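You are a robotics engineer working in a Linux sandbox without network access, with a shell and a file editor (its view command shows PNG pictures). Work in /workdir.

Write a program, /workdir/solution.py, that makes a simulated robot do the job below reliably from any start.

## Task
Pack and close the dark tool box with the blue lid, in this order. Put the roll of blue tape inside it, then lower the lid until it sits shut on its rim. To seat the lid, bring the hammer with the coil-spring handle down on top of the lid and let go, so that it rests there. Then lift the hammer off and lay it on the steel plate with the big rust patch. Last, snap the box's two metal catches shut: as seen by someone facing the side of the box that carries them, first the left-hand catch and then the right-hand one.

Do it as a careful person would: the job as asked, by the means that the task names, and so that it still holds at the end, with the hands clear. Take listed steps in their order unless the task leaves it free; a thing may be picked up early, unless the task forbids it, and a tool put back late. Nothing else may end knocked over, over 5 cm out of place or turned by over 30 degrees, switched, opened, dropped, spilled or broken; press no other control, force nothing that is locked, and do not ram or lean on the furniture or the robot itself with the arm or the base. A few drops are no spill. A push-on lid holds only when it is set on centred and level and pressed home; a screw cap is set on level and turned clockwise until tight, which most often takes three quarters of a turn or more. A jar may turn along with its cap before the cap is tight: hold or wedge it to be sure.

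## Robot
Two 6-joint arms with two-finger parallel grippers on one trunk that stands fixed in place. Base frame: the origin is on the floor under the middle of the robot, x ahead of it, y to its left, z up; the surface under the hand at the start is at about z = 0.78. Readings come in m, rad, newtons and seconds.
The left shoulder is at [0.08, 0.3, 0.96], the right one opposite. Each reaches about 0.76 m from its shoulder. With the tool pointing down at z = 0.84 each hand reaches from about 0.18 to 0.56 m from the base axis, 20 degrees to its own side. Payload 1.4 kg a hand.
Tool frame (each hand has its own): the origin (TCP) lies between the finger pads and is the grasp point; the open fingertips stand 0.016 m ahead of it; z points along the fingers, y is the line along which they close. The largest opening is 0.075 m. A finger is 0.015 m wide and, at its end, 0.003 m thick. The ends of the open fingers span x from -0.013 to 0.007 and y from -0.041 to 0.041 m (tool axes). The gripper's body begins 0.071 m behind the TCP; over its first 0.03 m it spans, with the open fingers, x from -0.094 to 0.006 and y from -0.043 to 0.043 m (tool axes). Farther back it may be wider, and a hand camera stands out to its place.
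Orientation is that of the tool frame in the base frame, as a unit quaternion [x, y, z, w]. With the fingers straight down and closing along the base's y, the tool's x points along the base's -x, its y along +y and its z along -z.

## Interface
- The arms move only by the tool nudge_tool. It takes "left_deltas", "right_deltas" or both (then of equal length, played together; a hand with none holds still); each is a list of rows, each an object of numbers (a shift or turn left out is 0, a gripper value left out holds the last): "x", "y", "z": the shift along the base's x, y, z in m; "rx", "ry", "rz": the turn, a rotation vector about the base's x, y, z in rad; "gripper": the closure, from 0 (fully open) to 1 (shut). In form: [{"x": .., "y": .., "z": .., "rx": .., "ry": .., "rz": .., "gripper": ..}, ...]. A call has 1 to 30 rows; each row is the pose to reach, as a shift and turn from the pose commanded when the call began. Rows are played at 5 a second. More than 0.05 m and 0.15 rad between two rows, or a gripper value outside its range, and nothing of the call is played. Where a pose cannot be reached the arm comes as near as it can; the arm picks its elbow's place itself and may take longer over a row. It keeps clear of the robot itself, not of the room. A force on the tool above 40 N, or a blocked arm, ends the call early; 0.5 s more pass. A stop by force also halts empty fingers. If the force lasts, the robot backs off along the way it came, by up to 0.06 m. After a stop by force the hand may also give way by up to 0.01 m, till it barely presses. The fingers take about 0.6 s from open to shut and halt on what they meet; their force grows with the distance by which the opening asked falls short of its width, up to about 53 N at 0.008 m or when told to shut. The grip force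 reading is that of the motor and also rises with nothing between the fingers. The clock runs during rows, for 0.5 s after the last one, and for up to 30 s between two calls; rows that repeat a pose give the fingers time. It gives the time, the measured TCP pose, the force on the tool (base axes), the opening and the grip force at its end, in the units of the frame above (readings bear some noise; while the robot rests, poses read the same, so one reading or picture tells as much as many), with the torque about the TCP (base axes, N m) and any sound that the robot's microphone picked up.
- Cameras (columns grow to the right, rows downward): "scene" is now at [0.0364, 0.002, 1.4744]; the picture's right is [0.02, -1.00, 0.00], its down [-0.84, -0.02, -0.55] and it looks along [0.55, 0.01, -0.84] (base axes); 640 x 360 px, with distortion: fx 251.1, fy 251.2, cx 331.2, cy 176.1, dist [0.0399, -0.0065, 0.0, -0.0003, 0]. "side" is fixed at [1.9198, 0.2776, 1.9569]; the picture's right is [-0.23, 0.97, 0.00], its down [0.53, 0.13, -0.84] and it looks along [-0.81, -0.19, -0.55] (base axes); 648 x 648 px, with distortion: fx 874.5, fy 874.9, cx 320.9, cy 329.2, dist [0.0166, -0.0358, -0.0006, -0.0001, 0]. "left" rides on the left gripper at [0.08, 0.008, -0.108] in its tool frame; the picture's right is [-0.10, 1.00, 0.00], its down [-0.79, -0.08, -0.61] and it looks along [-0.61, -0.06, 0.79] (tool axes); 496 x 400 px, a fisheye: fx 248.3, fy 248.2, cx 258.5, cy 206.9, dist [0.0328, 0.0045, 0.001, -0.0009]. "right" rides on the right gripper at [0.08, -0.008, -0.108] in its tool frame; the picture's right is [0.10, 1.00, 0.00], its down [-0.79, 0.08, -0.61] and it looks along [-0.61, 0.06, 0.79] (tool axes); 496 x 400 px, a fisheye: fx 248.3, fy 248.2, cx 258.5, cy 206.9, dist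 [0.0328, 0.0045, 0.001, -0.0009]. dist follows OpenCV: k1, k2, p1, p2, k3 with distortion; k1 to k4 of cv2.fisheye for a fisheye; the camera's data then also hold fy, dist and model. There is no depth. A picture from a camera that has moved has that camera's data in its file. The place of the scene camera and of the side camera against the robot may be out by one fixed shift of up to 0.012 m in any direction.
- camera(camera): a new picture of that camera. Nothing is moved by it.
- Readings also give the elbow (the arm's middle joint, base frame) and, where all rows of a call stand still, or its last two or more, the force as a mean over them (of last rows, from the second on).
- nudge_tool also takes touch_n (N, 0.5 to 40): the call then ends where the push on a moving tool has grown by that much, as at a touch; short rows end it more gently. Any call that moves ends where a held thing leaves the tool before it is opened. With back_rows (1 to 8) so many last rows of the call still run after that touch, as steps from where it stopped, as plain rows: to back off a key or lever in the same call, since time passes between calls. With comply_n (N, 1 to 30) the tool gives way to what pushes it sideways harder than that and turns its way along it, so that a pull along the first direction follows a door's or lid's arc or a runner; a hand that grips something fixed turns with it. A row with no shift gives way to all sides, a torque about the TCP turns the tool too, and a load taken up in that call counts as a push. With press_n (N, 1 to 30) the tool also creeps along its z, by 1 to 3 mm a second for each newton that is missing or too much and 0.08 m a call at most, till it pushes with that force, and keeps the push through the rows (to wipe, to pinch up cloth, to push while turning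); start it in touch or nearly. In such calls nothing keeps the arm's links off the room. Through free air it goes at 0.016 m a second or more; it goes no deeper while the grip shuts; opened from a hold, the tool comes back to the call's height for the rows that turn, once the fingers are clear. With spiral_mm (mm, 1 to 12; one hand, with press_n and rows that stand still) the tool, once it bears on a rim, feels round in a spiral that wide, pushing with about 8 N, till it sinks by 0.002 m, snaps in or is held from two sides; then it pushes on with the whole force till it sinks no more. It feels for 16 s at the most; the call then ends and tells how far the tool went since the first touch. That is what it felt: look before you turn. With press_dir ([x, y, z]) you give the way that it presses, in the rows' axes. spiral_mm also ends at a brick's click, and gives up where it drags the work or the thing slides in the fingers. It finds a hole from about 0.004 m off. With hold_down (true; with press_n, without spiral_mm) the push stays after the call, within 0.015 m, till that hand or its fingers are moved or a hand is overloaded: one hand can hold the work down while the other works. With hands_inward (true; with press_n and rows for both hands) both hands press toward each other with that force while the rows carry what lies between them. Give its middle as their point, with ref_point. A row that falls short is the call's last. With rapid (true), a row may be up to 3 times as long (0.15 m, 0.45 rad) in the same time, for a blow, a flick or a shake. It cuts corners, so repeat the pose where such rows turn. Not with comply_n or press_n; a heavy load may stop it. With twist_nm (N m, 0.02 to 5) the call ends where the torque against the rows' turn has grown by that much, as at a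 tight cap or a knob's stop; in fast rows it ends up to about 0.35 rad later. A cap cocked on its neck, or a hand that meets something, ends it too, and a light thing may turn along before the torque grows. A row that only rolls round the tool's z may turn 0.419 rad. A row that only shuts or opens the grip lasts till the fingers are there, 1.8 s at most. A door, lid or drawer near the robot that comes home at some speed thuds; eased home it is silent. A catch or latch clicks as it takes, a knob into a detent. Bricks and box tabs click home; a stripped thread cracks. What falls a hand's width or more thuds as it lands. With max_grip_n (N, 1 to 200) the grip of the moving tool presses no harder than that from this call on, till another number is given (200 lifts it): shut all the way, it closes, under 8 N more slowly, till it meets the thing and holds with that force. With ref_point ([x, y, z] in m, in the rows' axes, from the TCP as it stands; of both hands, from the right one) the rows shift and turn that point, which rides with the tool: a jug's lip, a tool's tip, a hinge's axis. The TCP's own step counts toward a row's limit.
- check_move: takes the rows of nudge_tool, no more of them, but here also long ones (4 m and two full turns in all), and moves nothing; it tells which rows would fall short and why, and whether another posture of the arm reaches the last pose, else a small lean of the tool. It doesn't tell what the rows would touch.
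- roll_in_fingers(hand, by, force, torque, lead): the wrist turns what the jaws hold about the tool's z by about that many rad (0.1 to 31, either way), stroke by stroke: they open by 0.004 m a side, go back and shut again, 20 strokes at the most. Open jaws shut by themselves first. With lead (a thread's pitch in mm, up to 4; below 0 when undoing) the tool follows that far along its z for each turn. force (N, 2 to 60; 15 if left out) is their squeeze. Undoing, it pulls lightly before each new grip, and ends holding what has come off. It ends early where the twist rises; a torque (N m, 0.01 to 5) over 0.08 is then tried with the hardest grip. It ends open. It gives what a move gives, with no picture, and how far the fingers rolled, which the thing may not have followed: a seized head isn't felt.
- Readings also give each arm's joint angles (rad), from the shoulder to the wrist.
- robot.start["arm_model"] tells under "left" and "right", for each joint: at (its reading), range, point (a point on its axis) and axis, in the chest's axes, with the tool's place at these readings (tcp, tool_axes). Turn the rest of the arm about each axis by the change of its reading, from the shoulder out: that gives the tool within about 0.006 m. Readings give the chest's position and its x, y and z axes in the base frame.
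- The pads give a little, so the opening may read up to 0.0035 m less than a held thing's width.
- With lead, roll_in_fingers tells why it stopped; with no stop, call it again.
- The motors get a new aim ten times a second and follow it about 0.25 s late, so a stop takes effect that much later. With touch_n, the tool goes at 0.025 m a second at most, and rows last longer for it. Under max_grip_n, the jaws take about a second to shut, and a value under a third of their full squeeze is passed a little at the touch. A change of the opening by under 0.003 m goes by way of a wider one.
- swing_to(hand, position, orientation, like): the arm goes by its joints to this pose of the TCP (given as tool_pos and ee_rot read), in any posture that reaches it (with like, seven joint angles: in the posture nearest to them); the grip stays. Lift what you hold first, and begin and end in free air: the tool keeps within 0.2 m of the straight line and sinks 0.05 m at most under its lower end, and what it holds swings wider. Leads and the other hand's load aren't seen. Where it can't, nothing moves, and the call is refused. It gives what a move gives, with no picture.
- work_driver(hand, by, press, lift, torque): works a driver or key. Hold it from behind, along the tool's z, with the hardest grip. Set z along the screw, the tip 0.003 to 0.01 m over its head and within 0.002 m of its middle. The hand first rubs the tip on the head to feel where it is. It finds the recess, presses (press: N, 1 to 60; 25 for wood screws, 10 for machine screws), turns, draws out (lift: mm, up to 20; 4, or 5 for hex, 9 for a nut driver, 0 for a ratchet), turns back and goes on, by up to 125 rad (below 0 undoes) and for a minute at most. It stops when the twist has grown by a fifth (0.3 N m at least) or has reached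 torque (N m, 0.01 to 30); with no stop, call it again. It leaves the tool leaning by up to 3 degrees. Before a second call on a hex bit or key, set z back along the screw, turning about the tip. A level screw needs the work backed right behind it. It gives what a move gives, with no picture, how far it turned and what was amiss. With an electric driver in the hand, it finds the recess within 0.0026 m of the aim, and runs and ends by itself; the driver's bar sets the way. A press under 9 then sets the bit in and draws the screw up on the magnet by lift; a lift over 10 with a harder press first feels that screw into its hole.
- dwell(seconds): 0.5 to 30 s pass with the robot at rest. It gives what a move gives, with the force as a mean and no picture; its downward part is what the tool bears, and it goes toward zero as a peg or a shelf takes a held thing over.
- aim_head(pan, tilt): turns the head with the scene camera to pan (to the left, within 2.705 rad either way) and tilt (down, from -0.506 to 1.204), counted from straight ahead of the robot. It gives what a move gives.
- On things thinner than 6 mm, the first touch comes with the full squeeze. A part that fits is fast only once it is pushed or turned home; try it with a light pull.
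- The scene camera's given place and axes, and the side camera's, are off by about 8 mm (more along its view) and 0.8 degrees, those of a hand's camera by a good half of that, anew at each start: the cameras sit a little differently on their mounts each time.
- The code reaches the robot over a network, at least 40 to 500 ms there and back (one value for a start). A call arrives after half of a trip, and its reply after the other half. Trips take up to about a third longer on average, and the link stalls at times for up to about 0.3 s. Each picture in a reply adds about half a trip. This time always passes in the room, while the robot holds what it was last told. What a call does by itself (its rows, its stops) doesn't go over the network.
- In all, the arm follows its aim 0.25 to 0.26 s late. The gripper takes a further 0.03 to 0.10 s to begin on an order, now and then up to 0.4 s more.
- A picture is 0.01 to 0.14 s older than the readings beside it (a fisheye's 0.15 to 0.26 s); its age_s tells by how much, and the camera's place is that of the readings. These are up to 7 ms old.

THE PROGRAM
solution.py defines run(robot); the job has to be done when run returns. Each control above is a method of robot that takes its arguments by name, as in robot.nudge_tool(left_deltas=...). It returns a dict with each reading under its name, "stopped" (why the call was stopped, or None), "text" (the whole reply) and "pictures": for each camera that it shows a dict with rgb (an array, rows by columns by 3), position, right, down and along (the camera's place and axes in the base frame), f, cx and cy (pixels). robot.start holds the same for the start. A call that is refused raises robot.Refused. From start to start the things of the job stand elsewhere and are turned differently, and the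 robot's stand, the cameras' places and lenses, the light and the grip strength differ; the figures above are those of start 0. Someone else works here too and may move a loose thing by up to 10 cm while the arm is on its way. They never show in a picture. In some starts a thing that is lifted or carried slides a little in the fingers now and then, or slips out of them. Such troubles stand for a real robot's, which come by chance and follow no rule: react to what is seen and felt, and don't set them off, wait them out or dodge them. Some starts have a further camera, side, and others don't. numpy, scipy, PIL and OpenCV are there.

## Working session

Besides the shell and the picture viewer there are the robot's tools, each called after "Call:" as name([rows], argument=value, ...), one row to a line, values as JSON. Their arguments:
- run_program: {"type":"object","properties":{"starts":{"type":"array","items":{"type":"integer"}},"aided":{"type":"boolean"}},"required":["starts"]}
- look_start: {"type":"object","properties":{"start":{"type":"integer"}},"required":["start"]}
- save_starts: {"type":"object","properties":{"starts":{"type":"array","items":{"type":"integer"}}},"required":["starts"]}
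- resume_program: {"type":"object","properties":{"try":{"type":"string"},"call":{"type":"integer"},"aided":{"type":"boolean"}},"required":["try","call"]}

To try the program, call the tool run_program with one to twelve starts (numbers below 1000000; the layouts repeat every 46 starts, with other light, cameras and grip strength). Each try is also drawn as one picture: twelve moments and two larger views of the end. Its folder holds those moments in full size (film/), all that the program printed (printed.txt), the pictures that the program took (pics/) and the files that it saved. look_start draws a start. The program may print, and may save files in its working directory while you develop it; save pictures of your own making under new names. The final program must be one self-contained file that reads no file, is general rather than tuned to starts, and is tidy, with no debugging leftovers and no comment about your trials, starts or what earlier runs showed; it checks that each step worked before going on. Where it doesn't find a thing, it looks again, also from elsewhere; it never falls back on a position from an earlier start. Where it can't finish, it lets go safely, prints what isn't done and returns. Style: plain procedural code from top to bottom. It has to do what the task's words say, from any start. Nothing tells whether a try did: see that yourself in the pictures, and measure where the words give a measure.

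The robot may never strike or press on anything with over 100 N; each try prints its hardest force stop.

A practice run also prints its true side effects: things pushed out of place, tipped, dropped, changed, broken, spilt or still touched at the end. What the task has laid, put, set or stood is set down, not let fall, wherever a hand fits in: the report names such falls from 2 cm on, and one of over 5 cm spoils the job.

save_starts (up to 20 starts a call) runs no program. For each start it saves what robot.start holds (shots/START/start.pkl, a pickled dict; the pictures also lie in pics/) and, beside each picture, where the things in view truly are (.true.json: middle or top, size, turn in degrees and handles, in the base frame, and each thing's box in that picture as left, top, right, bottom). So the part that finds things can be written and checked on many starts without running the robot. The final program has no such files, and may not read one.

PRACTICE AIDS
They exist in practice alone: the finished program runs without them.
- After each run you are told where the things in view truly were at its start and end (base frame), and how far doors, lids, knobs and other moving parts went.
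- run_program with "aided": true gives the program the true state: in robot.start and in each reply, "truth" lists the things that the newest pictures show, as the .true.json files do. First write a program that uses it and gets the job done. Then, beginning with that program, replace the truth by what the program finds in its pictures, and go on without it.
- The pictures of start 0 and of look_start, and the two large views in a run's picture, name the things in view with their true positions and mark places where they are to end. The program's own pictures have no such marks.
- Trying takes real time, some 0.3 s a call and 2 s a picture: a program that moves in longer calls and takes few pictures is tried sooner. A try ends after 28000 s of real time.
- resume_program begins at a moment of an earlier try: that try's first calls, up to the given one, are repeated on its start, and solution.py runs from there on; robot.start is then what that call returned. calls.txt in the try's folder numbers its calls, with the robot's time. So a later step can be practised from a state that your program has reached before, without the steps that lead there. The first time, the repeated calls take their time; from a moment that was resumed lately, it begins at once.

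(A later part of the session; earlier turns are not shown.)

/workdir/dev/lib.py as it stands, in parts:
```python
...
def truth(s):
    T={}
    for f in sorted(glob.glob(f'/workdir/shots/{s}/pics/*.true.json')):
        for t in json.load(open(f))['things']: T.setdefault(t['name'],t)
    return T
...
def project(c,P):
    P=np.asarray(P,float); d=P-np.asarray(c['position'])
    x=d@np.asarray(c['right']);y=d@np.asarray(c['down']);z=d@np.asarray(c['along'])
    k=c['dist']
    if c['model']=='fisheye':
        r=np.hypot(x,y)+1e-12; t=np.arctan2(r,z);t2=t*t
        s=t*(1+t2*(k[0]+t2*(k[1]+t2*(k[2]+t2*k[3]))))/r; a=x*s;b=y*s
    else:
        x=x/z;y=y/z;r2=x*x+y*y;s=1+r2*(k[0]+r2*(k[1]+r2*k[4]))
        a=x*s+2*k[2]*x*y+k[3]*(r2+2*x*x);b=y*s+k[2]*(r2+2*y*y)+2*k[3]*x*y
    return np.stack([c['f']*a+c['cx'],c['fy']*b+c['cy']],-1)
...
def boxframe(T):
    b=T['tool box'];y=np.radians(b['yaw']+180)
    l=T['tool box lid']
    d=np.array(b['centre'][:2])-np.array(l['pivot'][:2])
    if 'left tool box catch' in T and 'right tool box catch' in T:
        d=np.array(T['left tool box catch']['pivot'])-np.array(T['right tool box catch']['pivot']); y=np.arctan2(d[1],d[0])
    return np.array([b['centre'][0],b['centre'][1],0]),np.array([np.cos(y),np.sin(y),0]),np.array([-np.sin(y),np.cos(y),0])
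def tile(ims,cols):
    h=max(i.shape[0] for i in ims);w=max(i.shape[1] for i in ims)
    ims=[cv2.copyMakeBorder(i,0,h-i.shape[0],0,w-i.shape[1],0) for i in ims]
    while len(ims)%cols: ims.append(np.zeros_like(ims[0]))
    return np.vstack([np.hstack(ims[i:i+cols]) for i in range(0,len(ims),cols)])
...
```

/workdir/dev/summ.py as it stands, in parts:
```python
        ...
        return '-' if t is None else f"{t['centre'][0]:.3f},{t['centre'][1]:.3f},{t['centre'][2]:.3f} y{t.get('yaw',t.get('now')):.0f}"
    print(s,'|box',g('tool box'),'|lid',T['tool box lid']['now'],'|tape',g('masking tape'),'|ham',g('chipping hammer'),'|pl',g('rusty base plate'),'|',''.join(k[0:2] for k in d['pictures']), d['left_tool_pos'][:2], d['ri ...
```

View /workdir/dev/m0.png

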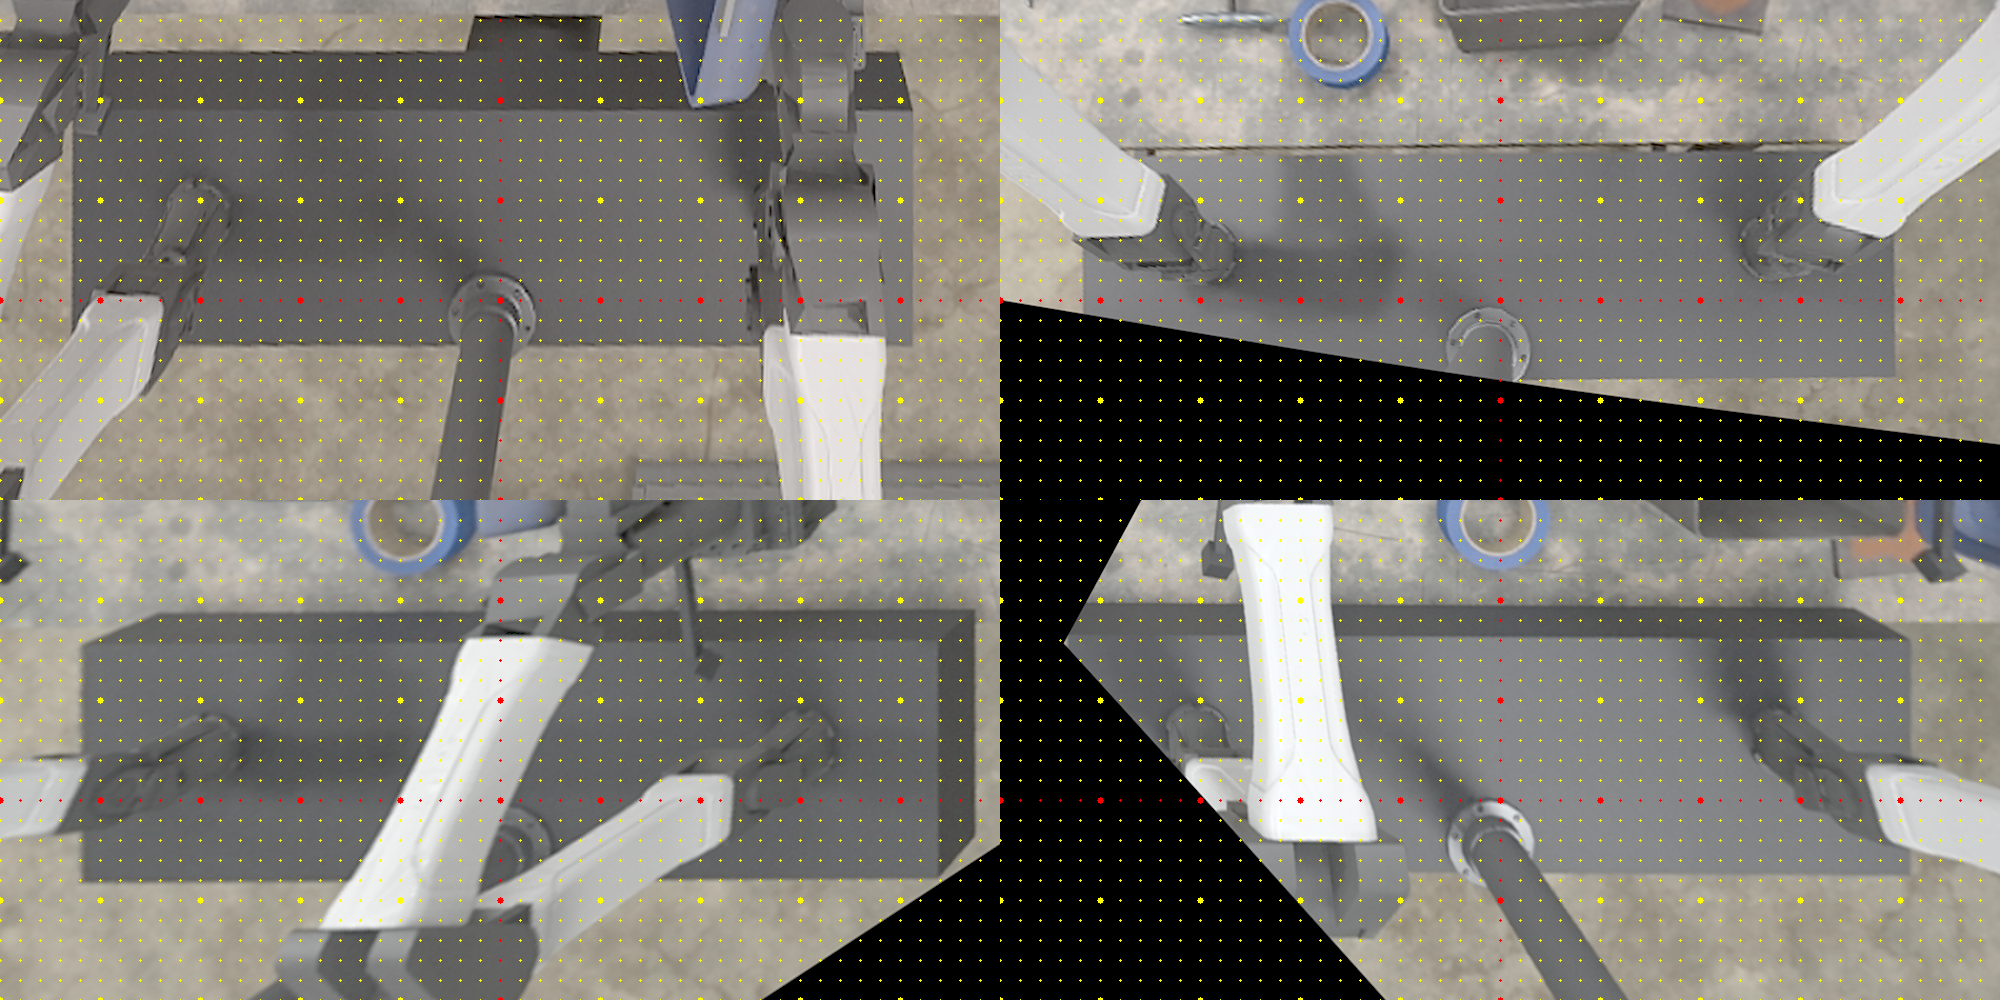

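```bash
mkdir -p /workdir/dev/src; cd /workdir/dev/src; cat > 10_head.py <<'E'
"""Pack the tool box, shut its lid, seat the lid with the hammer, lay the hammer on the rusty plate, snap the catches.

A thing's pose is (x, y, z, yaw) in the base frame, z being the height of what it stands on. The box's own x runs along
its length, away from the robot, and its y points to the side with the catches. All that is known of the room is kept
in one dict, `w`.
"""
import itertools

import cv2
import numpy as np
from scipy.spatial import ConvexHull
from scipy.spatial.transform import Rotation

# The things of the job, in m and rad.
BENCH = 0.78
BOX_HALF = np.array([0.2, 0.104])
BOX_HEIGHT = 0.123
BOX_FLOOR = 0.004
HINGE = np.array([0.0, -0.106, 0.124])
LID_OPEN = np.radians(105)
LID_HEIGHT = 0.05
HANDLE = np.array([0.0, 0.106, 0.075])            # middle of the carrying bar, from the hinge
HANDLE_HALF = np.array([0.07, 0.01, 0.007])
CATCH_PIVOTS = {"left": np.array([0.112, 0.111, 0.102]), "right": np.array([-0.112, 0.111, 0.102])}
CATCH_LENGTH, CATCH_WIDTH = 0.046, 0.04
TAPE_OUTER, TAPE_INNER, TAPE_HEIGHT = 0.056, 0.038, 0.025
HEAD_AT, HEAD_HALF, HEAD_RADIUS = 0.133, 0.066, 0.009    # along the hammer from its middle, towards the head
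COIL_FROM, COIL_TO, COIL_RADIUS = -0.142, -0.008, 0.0145
SHAFT_RADIUS, SHAFT_HEIGHT = 0.005, 0.011
BALANCE_AT = 0.055
PLATE_HALF, PLATE_HEIGHT = np.array([0.08, 0.06]), 0.008

# The robot.
HANDS = ("left", "right")
ARM_ROOT = {"left": np.array([0.06, 0.3, 0.96]), "right": np.array([0.06, -0.3, 0.96])}
ROOT_OFFSET, UPPER_ARM, FOREARM, FOREARM_KINK, WRIST_LINK, PALM, CRANK = 0.02, 0.264, 0.2523, 0.24, 0.074, 0.1663, 0.044
JOINT_LOW = np.array([-2.5, -1.53, 0.0, -1.536, -1.53, -2.06])
JOINT_HIGH = np.array([2.5, 2.05, 3.05, 1.536, 1.53, 2.06])
FULL_OPENING = 0.075
FINGERTIP = 0.016

X, Y, Z = np.eye(3)


class Unfinished(Exception):
    """A step can't be done."""


# ---------------------------------------------------------------- geometry

def turn(axis, angle):
    """Rotation matrices about one axis of the frame (0, 1 or 2), for any shape of angle."""
    angle = np.asarray(angle, float)
    i, j = (axis + 1) % 3, (axis + 2) % 3
    rot = np.zeros(angle.shape + (3, 3))
    rot[..., axis, axis] = 1
    rot[..., i, i] = rot[..., j, j] = np.cos(angle)
    rot[..., j, i] = np.sin(angle)
    rot[..., i, j] = -np.sin(angle)
    return rot


def apply(rot, vector):
    return np.einsum("...ij,...j->...i", rot, vector)


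def to_base(pose, point):
    """A point of a thing's own frame, in the base frame."""
    return pose[..., :3] + apply(turn(2, pose[..., 3]), point)


def to_own(pose, point):
    return apply(turn(2, -pose[..., 3]), point - pose[..., :3])


def on_lid(angle, point):
    """A point of the lid (counted from the hinge), in the box's frame."""
    return HINGE + apply(turn(0, angle), point)


def length(vector):
    return np.sqrt(np.einsum("...i,...i->...", vector, vector))


def unit(vector):
    return vector / (length(vector)[..., None] + 1e-12)


def excess(value):
    return np.maximum(value, 0)


def wrap(angle):
    return (angle + np.pi) % (2 * np.pi) - np.pi


def stack(*parts):
    return np.stack(np.broadcast_arrays(*parts), -1).astype(float)


def minimise(cost, low, high, size=60, rounds=40, first=600, guess=None):
    """Differential evolution within bounds; cost maps rows of parameters to their costs. Gives the best row and cost."""
    rng = np.random.default_rng(0)
    low, high = np.asarray(low, float), np.asarray(high, float)
    rows = rng.uniform(low, high, (first, len(low)))
    if guess is not None:
        rows[0] = np.clip(guess, low, high)
    costs = np.concatenate([cost(rows[i:i + 300]) for i in range(0, first, 300)])
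    keep = np.argsort(costs)[:size]
    rows, costs = rows[keep], costs[keep]
    for _ in range(rounds):
        leaders = np.argsort(costs)[rng.integers(0, max(size // 6, 2), size)]
        step = rng.uniform(0.35, 0.85, (size, 1))
        trial = rows + step * (rows[leaders] - rows + rows[rng.permutation(size)] - rows[rng.permutation(size)])
        trial = np.clip(np.where(rng.random(rows.shape) < 0.9, trial, rows), low, high)
        new = cost(trial)
        better = new < costs
        rows[better], costs[better] = trial[better], new[better]
    return rows[costs.argmin()], costs.min()

E
cat > 20_arm.py <<'E'

# ---------------------------------------------------------------- the arms

def arm_frames(hand, q):
    """Places of the joints and pose of the tool for joint angles q, which are counted alike for both arms."""
    out = stack(np.cos(q[..., 0]), np.sin(q[..., 0]), 0)
    side = stack(-np.sin(q[..., 0]), np.cos(q[..., 0]), 0)

    def heading(angle):
        return np.sin(angle)[..., None] * out + np.cos(angle)[..., None] * Z

    pitch = np.cumsum(q[..., 1:4], -1)
    shoulder = ARM_ROOT[hand] + ROOT_OFFSET * out
    elbow = shoulder + UPPER_ARM * heading(pitch[..., 0])
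    knuckle = elbow + FOREARM * heading(pitch[..., 1] - FOREARM_KINK)
    wrist = knuckle + WRIST_LINK * heading(pitch[..., 2])
    outer = heading(pitch[..., 2] - np.pi / 2)
    along = np.cos(q[..., 4:5]) * heading(pitch[..., 2]) + np.sin(q[..., 4:5]) * side
    rot = np.stack([-outer, np.cross(outer, along), along], -1) @ turn(2, q[..., 5])
    tcp = wrist + apply(rot, np.array([CRANK, 0, PALM]))
    return {"shoulder": shoulder, "elbow": elbow, "crest": elbow + 0.06 * heading(pitch[..., 1] - np.pi / 2),
            "knuckle": knuckle, "wrist": wrist, "motor": wrist + 0.065 * outer, "tcp": tcp, "rot": rot}


def joint_angles(hand, tcp, rot):
    """Joint angles for poses of the tool, and the reach that the arm has to spare there (below 0: too far)."""
    wrist = tcp - apply(rot, np.array([CRANK, 0, PALM])) - ARM_ROOT[hand]
    swing = np.arctan2(wrist[..., 1], wrist[..., 0])
    local = turn(2, -swing) @ rot
    yaw = np.arcsin(np.clip(local[..., 1, 2], -1, 1))
    pitch = np.arctan2(local[..., 0, 2], local[..., 2, 2]) % (2 * np.pi)
    inner = stack(np.cos(pitch), 0, -np.sin(pitch))
    roll = np.arctan2(-np.sum(local[..., 1] * inner, -1), np.sum(local[..., 0] * inner, -1))
    out = np.hypot(wrist[..., 0], wrist[..., 1]) - ROOT_OFFSET - WRIST_LINK * np.sin(pitch)
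    up = wrist[..., 2] - WRIST_LINK * np.cos(pitch)
    span = np.hypot(out, up)
    bend = np.arccos(np.clip((span ** 2 - UPPER_ARM ** 2 - FOREARM ** 2) / (2 * UPPER_ARM * FOREARM), -1, 1))
    lift = np.arctan2(out, up) - np.arctan2(FOREARM * np.sin(bend), UPPER_ARM + FOREARM * np.cos(bend))
    elbow = bend + FOREARM_KINK
    return stack(swing, lift, elbow, pitch - lift - elbow, yaw, roll), UPPER_ARM + FOREARM - span


def finger_balls(opening):
    """The two fingers as balls (x, y, z, radius) in the tool's frame."""
    one = np.array([[-0.003, 0.001, 0.009, 0.007], [-0.008, 0.002, -0.007, 0.010], [-0.004, 0.006, -0.03, 0.011],
                    [-0.028, 0.003, -0.028, 0.009], [-0.005, 0.011, -0.058, 0.013], [-0.033, 0.011, -0.056, 0.013],
                    [-0.058, 0.010, -0.058, 0.012], [-0.086, 0.011, -0.067, 0.012]]) + [0, opening / 2, 0, 0]
    return np.vstack([one, one * [1, -1, 1, 1]])


def tool_balls(opening):
    """Fingers, the gripper's body, and the camera on its stalk."""
    plate = [[x, y, -0.086, 0.017] for x in (-0.008, -0.044, -0.08) for y in (-0.029, 0.029)]
    barrel = [[-CRANK, 0, -0.115, 0.031], [-CRANK, 0, -0.148, 0.031], [-0.086, 0, -0.112, 0.02]]
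    camera = [[0.087, 0, -0.117, 0.022], [0.05, 0, -0.12, 0.012], [0.015, 0, -0.12, 0.012]]
    return np.vstack([finger_balls(opening), plate, barrel, camera])


def arm_balls(hand, q, balls):
    """Centres and radii of the whole arm as balls: first those that ride with the tool, then the links."""
    f = arm_frames(hand, q)
    tool = f["tcp"][..., None, :] + balls[:, :3] @ np.swapaxes(f["rot"], -1, -2)
    links = [f["wrist"], f["motor"], f["knuckle"], f["elbow"], f["crest"]]
    links += [f["crest"] + k * (f["knuckle"] - f["crest"]) for k in (0.2, 0.4, 0.6, 0.8)]
    links += [f["shoulder"] + k * (f["elbow"] - f["shoulder"]) for k in (0.4, 0.6, 0.8)]
    radii = np.r_[balls[:, 3], 0.038, 0.046, 0.042, 0.046, [0.04] * 8]
    return np.concatenate([tool, np.stack(links, -2)], -2), radii


def tool_pose(w, hand):
    reading = w["reading"]
    return np.array(reading[hand + "_tool_pos"]), Rotation.from_quat(reading[hand + "_ee_rot"]).as_matrix()


def joints_now(w, hand):
    swing, lift, _, elbow, pitch, yaw, roll = w["reading"][hand + "_joint angles"]
    mirror = -1 if hand == "left" else 1
    return np.array([mirror * swing, lift, elbow, pitch, mirror * (np.pi / 2 - yaw), mirror * roll])


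def opening_now(w, hand):
    return w["reading"][hand + "_width"]

E
cd /workdir; cat > dev/t_arm.py <<'E'
import sys; sys.path.insert(0,'/workdir/dev')
from lib import *
exec(open('dev/src/10_head.py').read()+open('dev/src/20_arm.py').read())
np.set_printoptions(precision=4,suppress=True,linewidth=200)
for n,k,r in pickle.load(open('runs/005_start19/log.pkl','rb')):
    if n=='swing_to':
        h=k['hand'];w={'reading':r};q=joints_now(w,h);f=arm_frames(h,q);p,R=tool_pose(w,h)
        q2,sp=joint_angles(h,p,R)
        print(h,f['tcp']-p,round(Rot.from_matrix(f['rot']@R.T).magnitude(),4),q2-q,round(sp,3))
E
python3 dev/t_arm.py
```

```text
left [ 0.0003 -0.0003 -0.0003] 0.0006 [ 0.0007 -0.0005 -0.0007  0.0012 -0.0001 -0.0002] 0.078
left [ 0.     -0.0003  0.0004] 0.0015 [ 0.0008  0.0006 -0.0003  0.0012 -0.0009  0.0007] 0.079
left [ 0.0002 -0.0005  0.0001] 0.0023 [ 0.0006  0.     -0.0009  0.0024  0.0012  0.0001] 0.086
left [-0.0001 -0.0001  0.0006] 0.0028 [-0.0004  0.0003 -0.      0.0023  0.001   0.0032] 0.059
left [ 0.0002 -0.0005 -0.0006] 0.0034 [ 0.0002 -0.0005  0.0001 -0.0013  0.0023  0.0008] 0.085
left [-0.      0.0001 -0.0003] 0.001 [-0.0005  0.0008 -0.0025  0.0021  0.0007  0.0003] 0.043
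right [ 0.0001 -0.0002 -0.    ] 0.0025 [ 0.0012 -0.0008  0.0004  0.0002 -0.0011 -0.0015] 0.206
right [-0.0001 -0.0002 -0.0005] 0.0016 [ 0.0003 -0.0004 -0.0011  0.0003  0.0001  0.0019] 0.169
right [ 0.0004  0.0002 -0.0004] 0.0021 [-0.0006 -0.003   0.0037 -0.0019 -0.0003  0.0017] 0.026
right [ 0.0002 -0.0001  0.0002] 0.0014 [ 0.0001 -0.     -0.0001  0.0018  0.0001 -0.0015] 0.075
right [ 0.0002 -0.0005  0.0003] 0.0015 [ 0.0005 -0.0012  0.0035 -0.0015  0.0008 -0.    ] 0.019
right [-0.0001  0.0002  0.0002] 0.0023 [ 0.0006  0.0005  0.0001 -0.0005 -0.0013 -0.0014] 0.089
```

```bash
cd /workdir/dev/src; cat > 30_pictures.py <<'E'

# ---------------------------------------------------------------- pictures

def project(pic, points):
    """Pixels of points in the base frame; what lies too far off the axis is put outside the picture."""
    local = (points - pic["position"]) @ np.stack([pic["right"], pic["down"], pic["along"]], -1)
    x, y, z = local[..., 0], local[..., 1], local[..., 2]
    k, off = pic["dist"], np.hypot(x, y) + 1e-9
    if pic["model"] == "fisheye":
        angle = np.minimum(np.arctan2(off, z), 1.7)
        sq = angle * angle
        radius = angle * (1 + sq * (k[0] + sq * (k[1] + sq * (k[2] + sq * k[3]))))
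    else:
        slope = np.minimum(off / np.maximum(z, 1e-6), 2.6)
        sq = slope * slope
        radius = slope * (1 + sq * (k[0] + sq * (k[1] + sq * k[4])))
    return np.stack([pic["cx"] + pic["f"] * radius * x / off, pic["cy"] + pic["fy"] * radius * y / off], -1)


def sample(image, pixels):
    """Values of an image at pixels of any shape; 0 outside."""
    grid = pixels.reshape(-1, pixels.shape[-2], 2).astype(np.float32)
    return cv2.remap(image, grid, None, cv2.INTER_LINEAR).reshape(pixels.shape[:-1] + image.shape[2:])


def cover(pic, mask, centres, radii):
    """Blank the hull of some balls out of a mask."""
    ray = unit(centres - pic["position"])
    across = unit(np.cross(ray, pic["down"] + 0.01))
    angle = np.linspace(0, 2 * np.pi, 10, endpoint=False)[:, None, None]
    rim = centres + radii[:, None] * (np.cos(angle) * across + np.sin(angle) * np.cross(ray, across))
    ahead = ray @ pic["along"] > 0.1
    if ahead.any():
        cv2.fillConvexPoly(mask, cv2.convexHull(project(pic, rim[:, ahead]).reshape(-1, 2).astype(np.int32)), 0)


def prepare(w, name, pic):
    """Add to a picture its cues (log of brightness, blueness, redness) and the mask of what the robot leaves free."""
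    pic = dict(pic, name=name, pivot=tool_pose(w, name)[0] if name in HANDS else pic["position"])
    rgb = pic["rgb"].astype(np.float32)
    free = np.full(rgb.shape[:2], 1, np.uint8)
    if pic["model"] == "fisheye":
        rows, cols = np.indices(free.shape)
        free[np.hypot(cols - pic["cx"], rows - pic["cy"]) > 1.06 * pic["f"]] = 0
    for hand in HANDS:
        centres, radii = arm_balls(hand, joints_now(w, hand), tool_balls(opening_now(w, hand)))
        if hand == name:
            tcp, rot = tool_pose(w, hand)
            centres[:-12] += tcp - arm_frames(hand, joints_now(w, hand))["tcp"]
            for group in (range(8), range(8, 16), [7, 15] + list(range(16, 25))):
                cover(pic, free, centres[group], radii[group] + 0.003)
            base = tcp + np.array([[0.0, y, z] for y in (-0.055, 0.055) for z in (-0.075, -0.1)]) @ rot.T
            cover(pic, free, base, np.full(4, 0.016))
        else:
            for group in (range(25), range(25, 28), [23, 28, 29, 30], [30, 31, 32, 33], [31, 37, 38, 39]):
                cover(pic, free, centres[group], radii[group] + 0.008)
    red, green, blue = np.log(cv2.GaussianBlur(rgb, (0, 0), 0.8) + 6).transpose(2, 0, 1)
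    pic["cues"] = np.dstack([np.log(rgb.mean(2) + 6), blue - red, red - green])
    pic["free"] = free.astype(np.float32)
    return pic


def look(w, name):
    return prepare(w, name, w["robot"].camera(camera=name)["pictures"][name])


def slab(half, rings, corner):
    """Vertices of a rounded rectangular solid; rings lists (height, inset)."""
    angles = np.radians(np.arange(0, 360, 90)[:, None] + [0, 45, 90])
    signs = np.array([[1, 1], [-1, 1], [-1, -1], [1, -1]])[:, None]
    return np.vstack([np.c_[(signs * (half - inset - corner) + corner * stack(np.cos(angles), np.sin(angles)))
                            .reshape(-1, 2), np.full(12, height)] for height, inset in rings])


def hidden(eye, points, vertices):
    """Which points lie behind a convex solid, seen from the eye."""
    planes = ConvexHull(vertices).equations
    start = planes[:, :3] @ eye + planes[:, 3] + 0.001
    rate = (points - eye) @ planes[:, :3].T
    cross = -start / np.where(np.abs(rate) < 1e-9, 1e-9, rate)
    enter = np.where(rate < 0, cross, 0).max(-1)
    leave = np.where(rate >= 0, cross, 1).min(-1)
    return enter < np.minimum(leave, 0.99)


def strew(eye, starts, ends, middle, contrast, step):
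    """Points along lines, a set angle apart from the eye. Rows: point, outward direction, expected outward contrast."""
    rows = [np.zeros((0, 9))]
    for a, b in zip(starts, ends):
        outward = unit(np.cross(a - eye, b - eye))
        outward = outward * np.sign(outward @ (a - middle))
        count = round(length(unit(a - eye) - unit(b - eye)) / step)
        points = a + (np.arange(count)[:, None] + 0.5) / max(count, 1) * (b - a)
        rows.append(np.c_[points, np.tile(np.r_[outward, contrast], (count, 1))])
    return np.vstack(rows)


def outline(eye, vertices, contrast, step):
    """Edge rows round a convex solid as the eye sees it."""
    hull = ConvexHull(vertices)
    facing = hull.equations[:, :3] @ eye + hull.equations[:, 3] > 0
    face, corner = np.nonzero(facing[:, None] & ~facing[hull.neighbors])
    starts, ends = (vertices[hull.simplices[face, (corner + k) % 3]] for k in (1, 2))
    return strew(eye, starts, ends, vertices.mean(0), contrast, step)


def visible(eye, edges, solids):
    for vertices in solids:
        edges = edges[~hidden(eye, edges[:, :3], vertices)]
    return edges


def place_in_view(pic, pose, points, change):
    """Pixels of a thing's points when its pose (x, y, yaw) and the camera's (height, turn) are changed."""
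    rot = Rotation.from_rotvec(-change[:, 4:]).as_matrix()
    origin = pose[:3] + change[:, :3] * [1, 1, -1] - pic["pivot"]
    own = points @ np.swapaxes(rot @ turn(2, pose[3] + change[:, 3]), -1, -2)
    return project(pic, own + (apply(rot, origin) + pic["pivot"])[:, None])


def fit_edges(pic, pose, edges_of, shift, twist, blurs=(4, 2, 1.1)):
    """Fit a thing's edges to a picture, letting the camera be somewhat off too.

    shift and twist tell how well the pose is known. Gives the pose, its share of edges that are met, and the change.
    From a hand's camera the pose is the one that the hand must aim for, so its height takes up the hand's own error.
    """
    lean = 0.045 if pic["name"] in HANDS else 0.01
    doubt = np.array([shift, shift, 0.006, twist, lean, lean, lean])
    change, reach, score = np.zeros(7), 2.5 * doubt, 0.0
    for blur in blurs:
        seen = pose + change[:4] * [1, 1, -1, 1]
        eye = pic["pivot"] + Rotation.from_rotvec(change[4:]).apply(pic["position"] - pic["pivot"])
        edges = edges_of(to_own(seen, eye), 5 / pic["f"])
        here = place_in_view(pic, pose, edges[:, :3], change[None])[0]
        normal = unit(place_in_view(pic, pose, edges[:, :3] + 0.001 * edges[:, 3:6], change[None])[0] - here)
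        keep = sample(pic["free"], here) > 0.9
        if keep.sum() < 15:
            return pose, 0.0, change
        edges, normal = edges[keep], normal[keep]
        weight = cv2.GaussianBlur(pic["free"], (0, 0), blur)[..., None] + 1e-3
        smooth = cv2.GaussianBlur(pic["cues"][..., :2] * pic["free"][..., None], (0, 0), blur) / weight
        slopes = np.dstack([np.gradient(smooth, axis=1), np.gradient(smooth, axis=0)])
        slopes = (slopes * 2.5 * blur * pic["free"][..., None]).astype(np.float32)
        mix = np.c_[normal[:, :1] * edges[:, 6:8], normal[:, 1:] * edges[:, 6:8]]

        def support(changes):
            step = np.einsum("nki,ki->nk", sample(slopes, place_in_view(pic, pose, edges[:, :3], changes)), mix)
            step = np.maximum(step, -edges[:, 8] * step)
            return step / np.sqrt(step * step + 0.3 ** 2)

        def cost(changes):
            return -support(changes).sum(-1) * 150 / max(len(edges), 100) + 0.5 * np.sum((changes / doubt) ** 2, -1)

        change = minimise(cost, change - reach, change + reach, 50, 40, guess=change)[0]
        reach = np.minimum(reach, [0.015, 0.015, 0.008, 0.06, 0.04, 0.04, 0.04])
        score = float(np.mean(support(change[None]) > 0.35))
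    found = pose + change[:4] * [1, 1, -1 if pic["name"] in HANDS else 0, 1]
    return found, score, change


# ---------------------------------------------------------------- the box in a picture

def body_solid():
    return slab(BOX_HALF, [(0.0, 0.003), (0.005, 0.0), (BOX_HEIGHT, 0.0)], 0.012)


def lid_solid(angle):
    return on_lid(angle, slab(BOX_HALF, [(0.0, 0.0), (LID_HEIGHT - 0.012, 0.0), (LID_HEIGHT, 0.012)], 0.012) + [0, 0.106, 0])


def handle_solid(angle):
    return on_lid(angle, HANDLE + slab(HANDLE_HALF[:2], [(-HANDLE_HALF[2], 0), (HANDLE_HALF[2], 0)], 0.002))


def catch_solid(side, angle):
    flap = slab(np.array([CATCH_WIDTH, CATCH_LENGTH]) / 2, [(-0.006, 0), (-0.001, 0)], 0.001) + [0, CATCH_LENGTH / 2, 0]
    return CATCH_PIVOTS[side] + flap @ turn(0, np.pi / 2 - angle).T


def box_edges(eye, step, lid):
    """The box's edges: its dark body against brighter things, its blue lid against less blue ones."""
    body, top = body_solid(), lid_solid(lid)
    parts = [visible(eye, outline(eye, body, [1, 0, 0.5], step), [top]),
             visible(eye, outline(eye, top, [0, -1, -1], step), [body]),
             visible(eye, outline(eye, handle_solid(lid), [0, 1, 0], step), [body, top])]
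    if lid < 0.1:
        ring = top[:12]
        seam = strew(eye, ring, np.roll(ring, 1, 0), top.mean(0), [0, -1, -1], step)
        parts.append(visible(eye, seam, [top]))
    return np.vstack(parts)


def fit_box(pic, pose, lid, shift=0.02, twist=0.04):
    return fit_edges(pic, pose, lambda eye, step: box_edges(eye, step, lid), shift, twist)

E
cd /workdir; cat >> dev/lib.py <<'E'
def loadsrc(g,*skip):
    for f in sorted(glob.glob('/workdir/dev/src/*.py')):
        exec(compile(open(f).read(),f,'exec'),g)
def tpose(T,name):
    if name=='tool box':
        o,U,V=boxframe(T);return np.array([o[0],o[1],0.78,np.arctan2(U[1],U[0])])
    t=T[name];return np.array([t['centre'][0],t['centre'][1],0.78,np.radians(t['yaw'])])
E
cat > dev/viz.py <<'E'
def draw_fit(pic,pose,change,edges_of,k=1.5,g=0.7,mask=True):
    im=np.clip(255*(pic['rgb'][:,:,::-1]/255.)**g,0,255).astype(np.uint8)
    if mask:
        cs,_=cv2.findContours(pic['free'].astype(np.uint8),cv2.RETR_LIST,cv2.CHAIN_APPROX_NONE);im=np.ascontiguousarray(im);cv2.drawContours(im,cs,-1,(255,0,255),1)
    im=cv2.resize(im,None,fx=k,fy=k,interpolation=cv2.INTER_CUBIC)
    seen=pose+change[:4]*[1,1,-1,1]
    eye=pic['pivot']+Rotation.from_rotvec(change[4:]).apply(pic['position']-pic['pivot'])
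    e=edges_of(to_own(seen,eye),5/pic['f'])
    for p in place_in_view(pic,pose,e[:,:3],change[None])[0]:
        cv2.circle(im,(int((p[0]+.5)*k),int((p[1]+.5)*k)),1,(0,255,0),-1)
    return im
def label(im,t):
    cv2.putText(im,t,(3,16),0,0.55,(0,255,255),1);return im
def run_pics(path):
    "yield (index, w, pic, truth) for each picture of a logged run"
    log=pickle.load(open(path+'/log.pkl','rb'));w={};T={}
    for i,(n,k,r) in enumerate(log):
        if r is None: continue
        if 'left_tool_pos' in r: w['reading']=r
        for t in r.get('truth',[]): T[t['name']]=t
        if n=='camera' and k['camera']!='side':
            p=dict(r['pictures'][k['camera']])
            if p.get('rgb') is None: p['rgb']=cv2.imdecode(p['png'],1)
            yield i,w,prepare(w,k['camera'],p),dict(T)
E
cat > dev/t_box.py <<'E'
import sys,time; sys.path.insert(0,'/workdir/dev')
from lib import *
loadsrc(globals());exec(open('dev/viz.py').read())
np.set_printoptions(precision=1,suppress=True,linewidth=200)
ims=[]
for run in ('runs/004_start19','runs/005_start19'):
  for i,w,pic,T in run_pics(run):
    b=tpose(truth(19),'tool box');t=time.time()
    p,sc,ch=fit_box(pic,b,LID_OPEN,0.008,0.003)
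    print(i,pic['name'],round(sc,2),(p-b)[:3]*1000,np.degrees(ch[3:]),round(time.time()-t,1))
    if sc>0.3 and pic['name']!='scene': ims.append(label(draw_fit(pic,b,ch,lambda e,s:box_edges(e,s,LID_OPEN),1.0),f'{i} {sc:.2f}'))
cv2.imwrite('dev/m0.png',tile(ims,4))
E
python3 dev/t_box.py
```

```text
2 left 0.93 [-1.  -8.9 -0.9] [ 0.  -2.1 -2.   1.6] 0.4
5 left 0.88 [ 5.3 -5.6 -0.9] [-0.  -2.5 -2.5  1.8] 0.5
8 left 0.86 [ 9.  -5.7 -8.6] [-0.  -1.9 -1.4  1.7] 0.5
11 left 0.81 [ 0.5  2.2 -1.9] [-0.  -1.8 -1.1 -0.4] 0.4
14 left 0.9 [  0.9  -1.9 -13.2] [-0.  -0.3 -0.4  1.1] 0.4
17 left 0.9 [ 3.8 -1.8 -2.2] [-0.  -2.7 -2.7 -1.4] 0.3
19 scene 0.95 [ 14.1 -11.2   0. ] [ 0.1  0.2  0.7 -0. ] 0.5
21 left 1.0 [ 5.2 -2.6 -2.2] [-0.  -2.5 -3.  -1.5] 0.3
23 left 0.93 [ 5.4 -7.3 -2.3] [-0.  -2.5 -2.7 -1.8] 0.4
25 scene 0.95 [ 14.5 -11.6   0. ] [ 0.1  0.2  0.7 -0.1] 0.5
27 left 0.74 [ 16.8 -10.9  -4.8] [-0.  -2.1 -1.8 -0.8] 0.5
29 scene 0.95 [ 13.7 -10.7   0. ] [ 0.1  0.3  0.7 -0. ] 0.5
21 left 0.94 [ 5.2 -7.9 -3.1] [-0.  -2.6 -1.9  1.9] 0.4
24 right 0.71 [ 3.  -0.   2.5] [ 0.   2.8  1.4 -2.7] 0.4
27 right 0.67 [-4.4 -1.1  3.2] [ 0.   3.7  2.6 -1.9] 0.5
30 right 0.69 [-4.1 -8.1 -4.4] [ 0.   1.7  3.7 -2.5] 0.6
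33 right 0.69 [ 8.9 -4.6 14.3] [ 0.   3.2  3.3 -2.8] 0.5
35 scene 0.96 [ 13.6 -12.8   0. ] [ 0.1  0.2  0.8 -0.1] 0.5
38 right 0.4 [-7.4 -7.9 -6.1] [-0.   2.4  2.7 -2.9] 0.4
40 scene 0.96 [ 14.1 -12.8   0. ] [ 0.1  0.2  0.8 -0. ] 0.4
43 right 0.9 [1.9 3.5 4.3] [-0.   2.2  0.6 -3.6] 0.4
44 scene 0.96 [ 13.2 -12.5   0. ] [ 0.1  0.2  0.8 -0.1] 0.5
```

View /workdir/dev/m0.png

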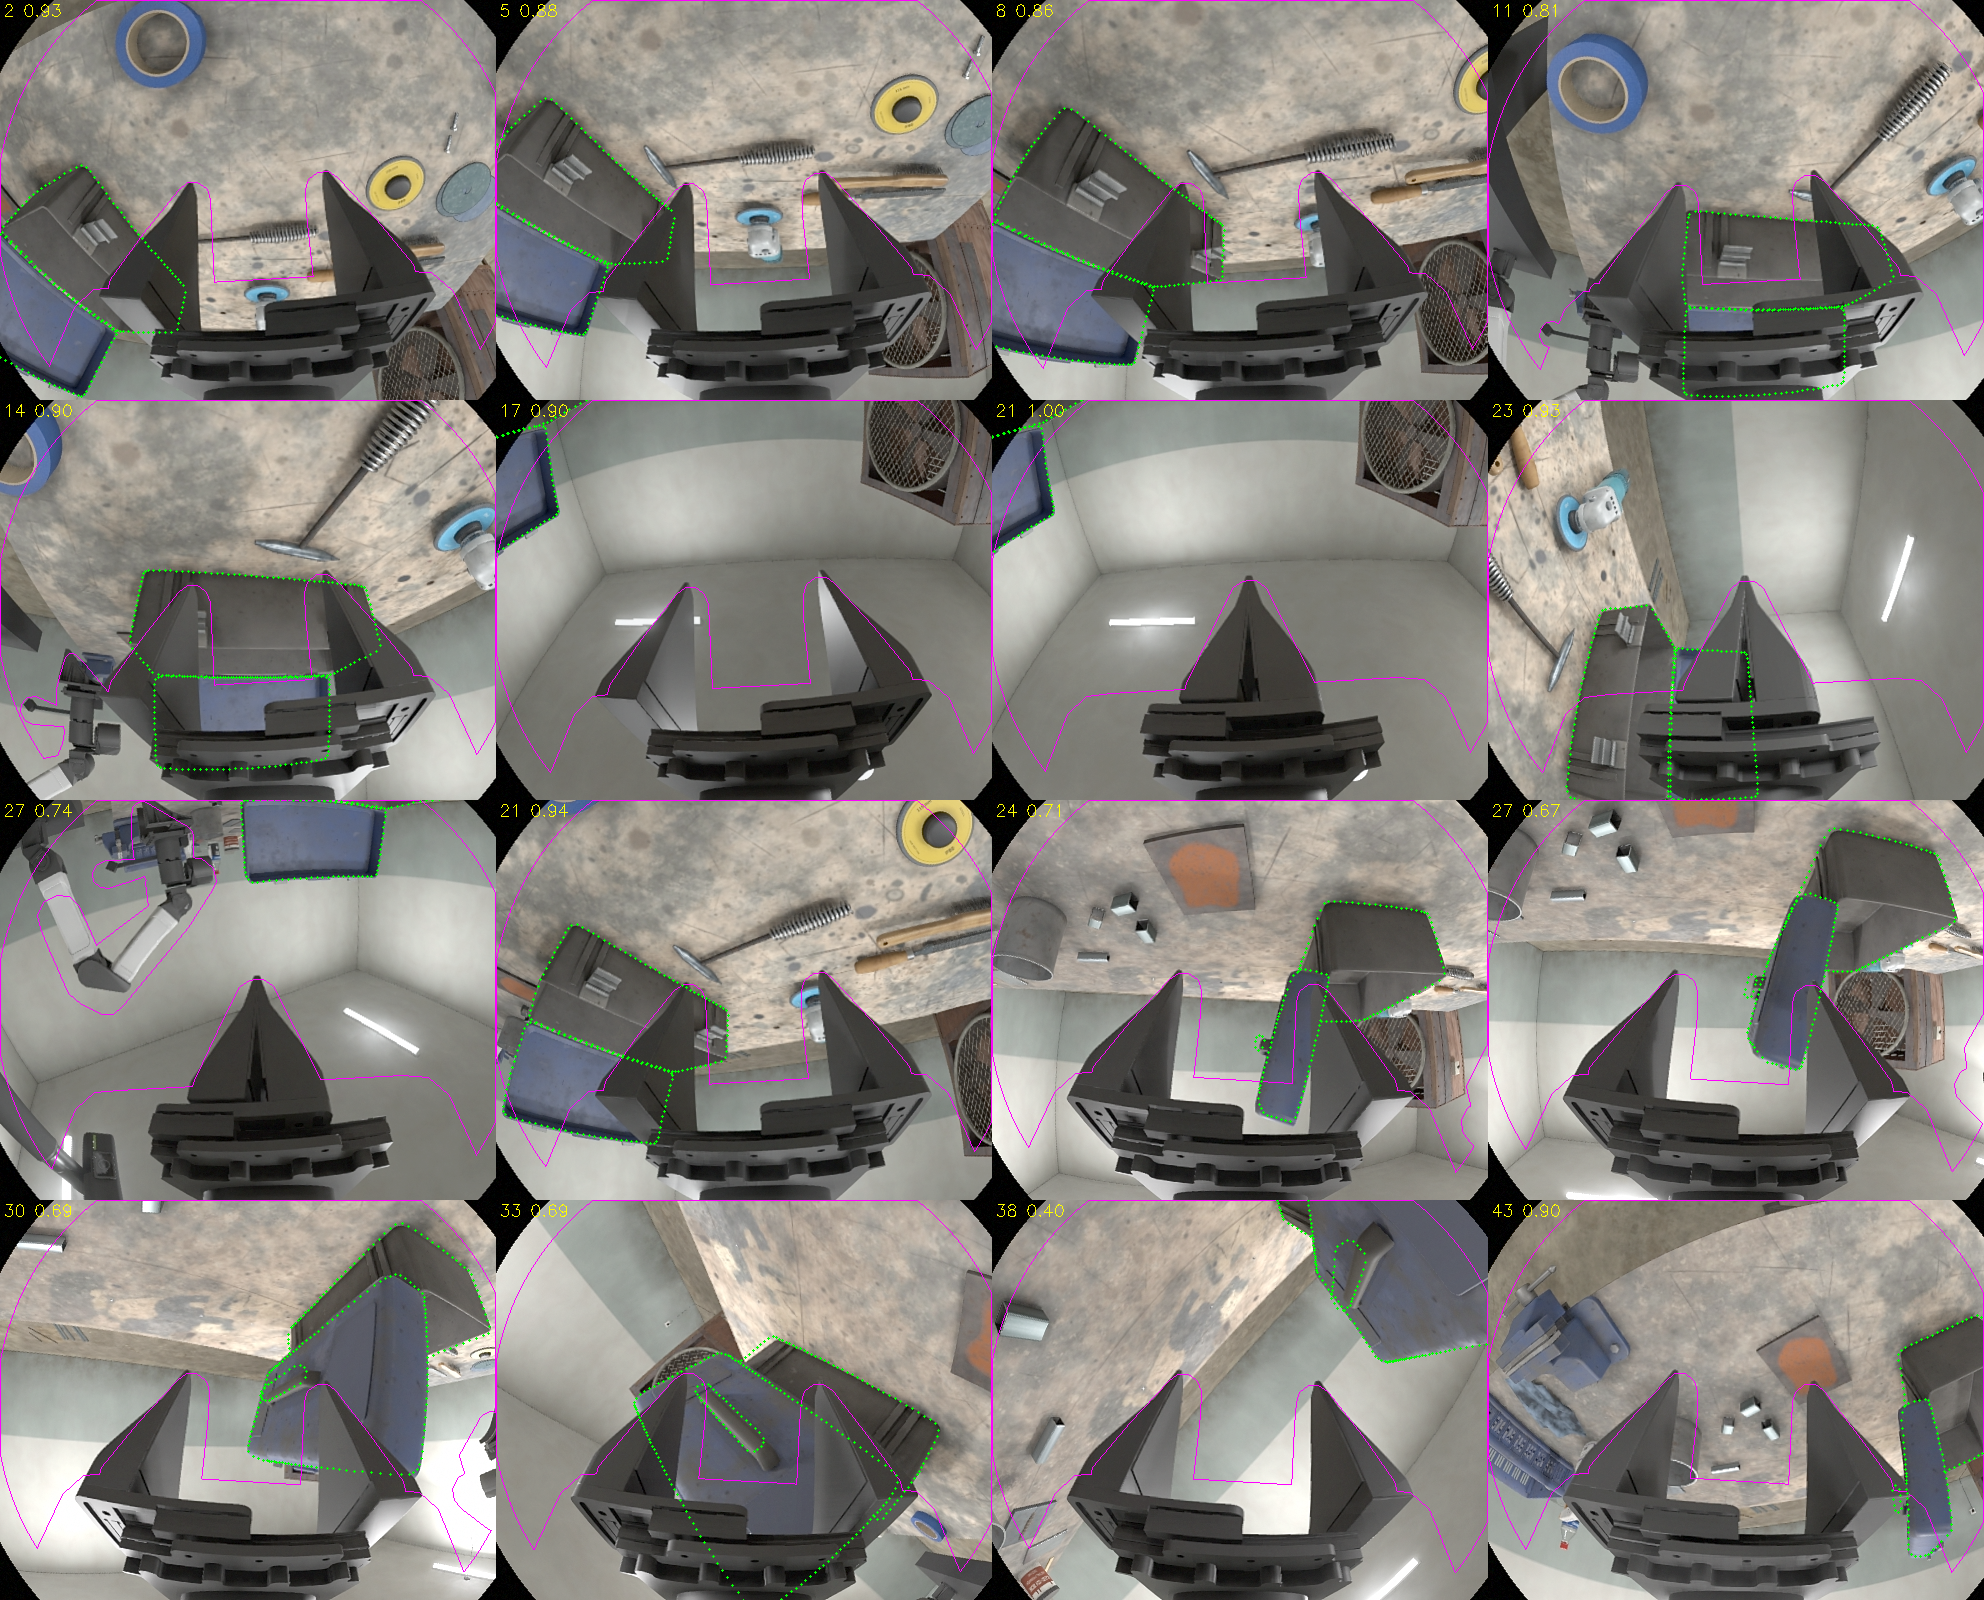

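```bash
cd /workdir; cat > dev/t_geo.py <<'E'
import sys,time; sys.path.insert(0,'/workdir/dev')
from lib import *
loadsrc(globals());exec(open('dev/viz.py').read())
np.set_printoptions(precision=1,suppress=True,linewidth=200)
ims=[]
LID_HEIGHT=0.046;HANDLE=np.array([0,0.106,0.069]);HANDLE_HALF=np.array([0.07,0.011,0.006])
for i,w,pic,T in run_pics('runs/005_start19'):
    if i not in (24,27,30,33,38): continue
    b=tpose(truth(19),'tool box');t=time.time()
    p,sc,ch=fit_box(pic,b,LID_OPEN,0.008,0.003)
    print(i,pic['name'],round(sc,2),(p-b)[:3]*1000,np.degrees(ch[3:]),round(time.time()-t,1))
    im=draw_fit(pic,b,ch,lambda e,s:box_edges(e,s,LID_OPEN),3.5,0.6,False)
    c=place_in_view(pic,b,on_lid(LID_OPEN,HANDLE-[0,0,0.02])[None],ch[None])[0,0]*3.5
    x0=int(np.clip(c[0]-320,0,im.shape[1]-640));y0=int(np.clip(c[1]-400,0,im.shape[0]-760))
    ims.append(im[y0:y0+760,x0:x0+640])
cv2.imwrite('dev/m0.png',tile(ims,3))
E
python3 dev/t_geo.py
```

```text
24 right 0.66 [ 6.9 -1.2  0.4] [ 0.   3.3  2.4 -3.9] 0.3
27 right 0.65 [-8.  -2.4  3.1] [-0.   3.5  2.7 -1.3] 0.4
30 right 0.65 [-0.6 -2.9  1.4] [ 0.   2.9  3.8 -3.1] 0.5
33 right 0.65 [ 6.8 -6.3 10.8] [ 0.   2.5  3.3 -2.3] 0.4
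38 right 0.28 [-10.6  -1.   -0.8] [-0.   2.2  1.  -0.9] 0.4
```

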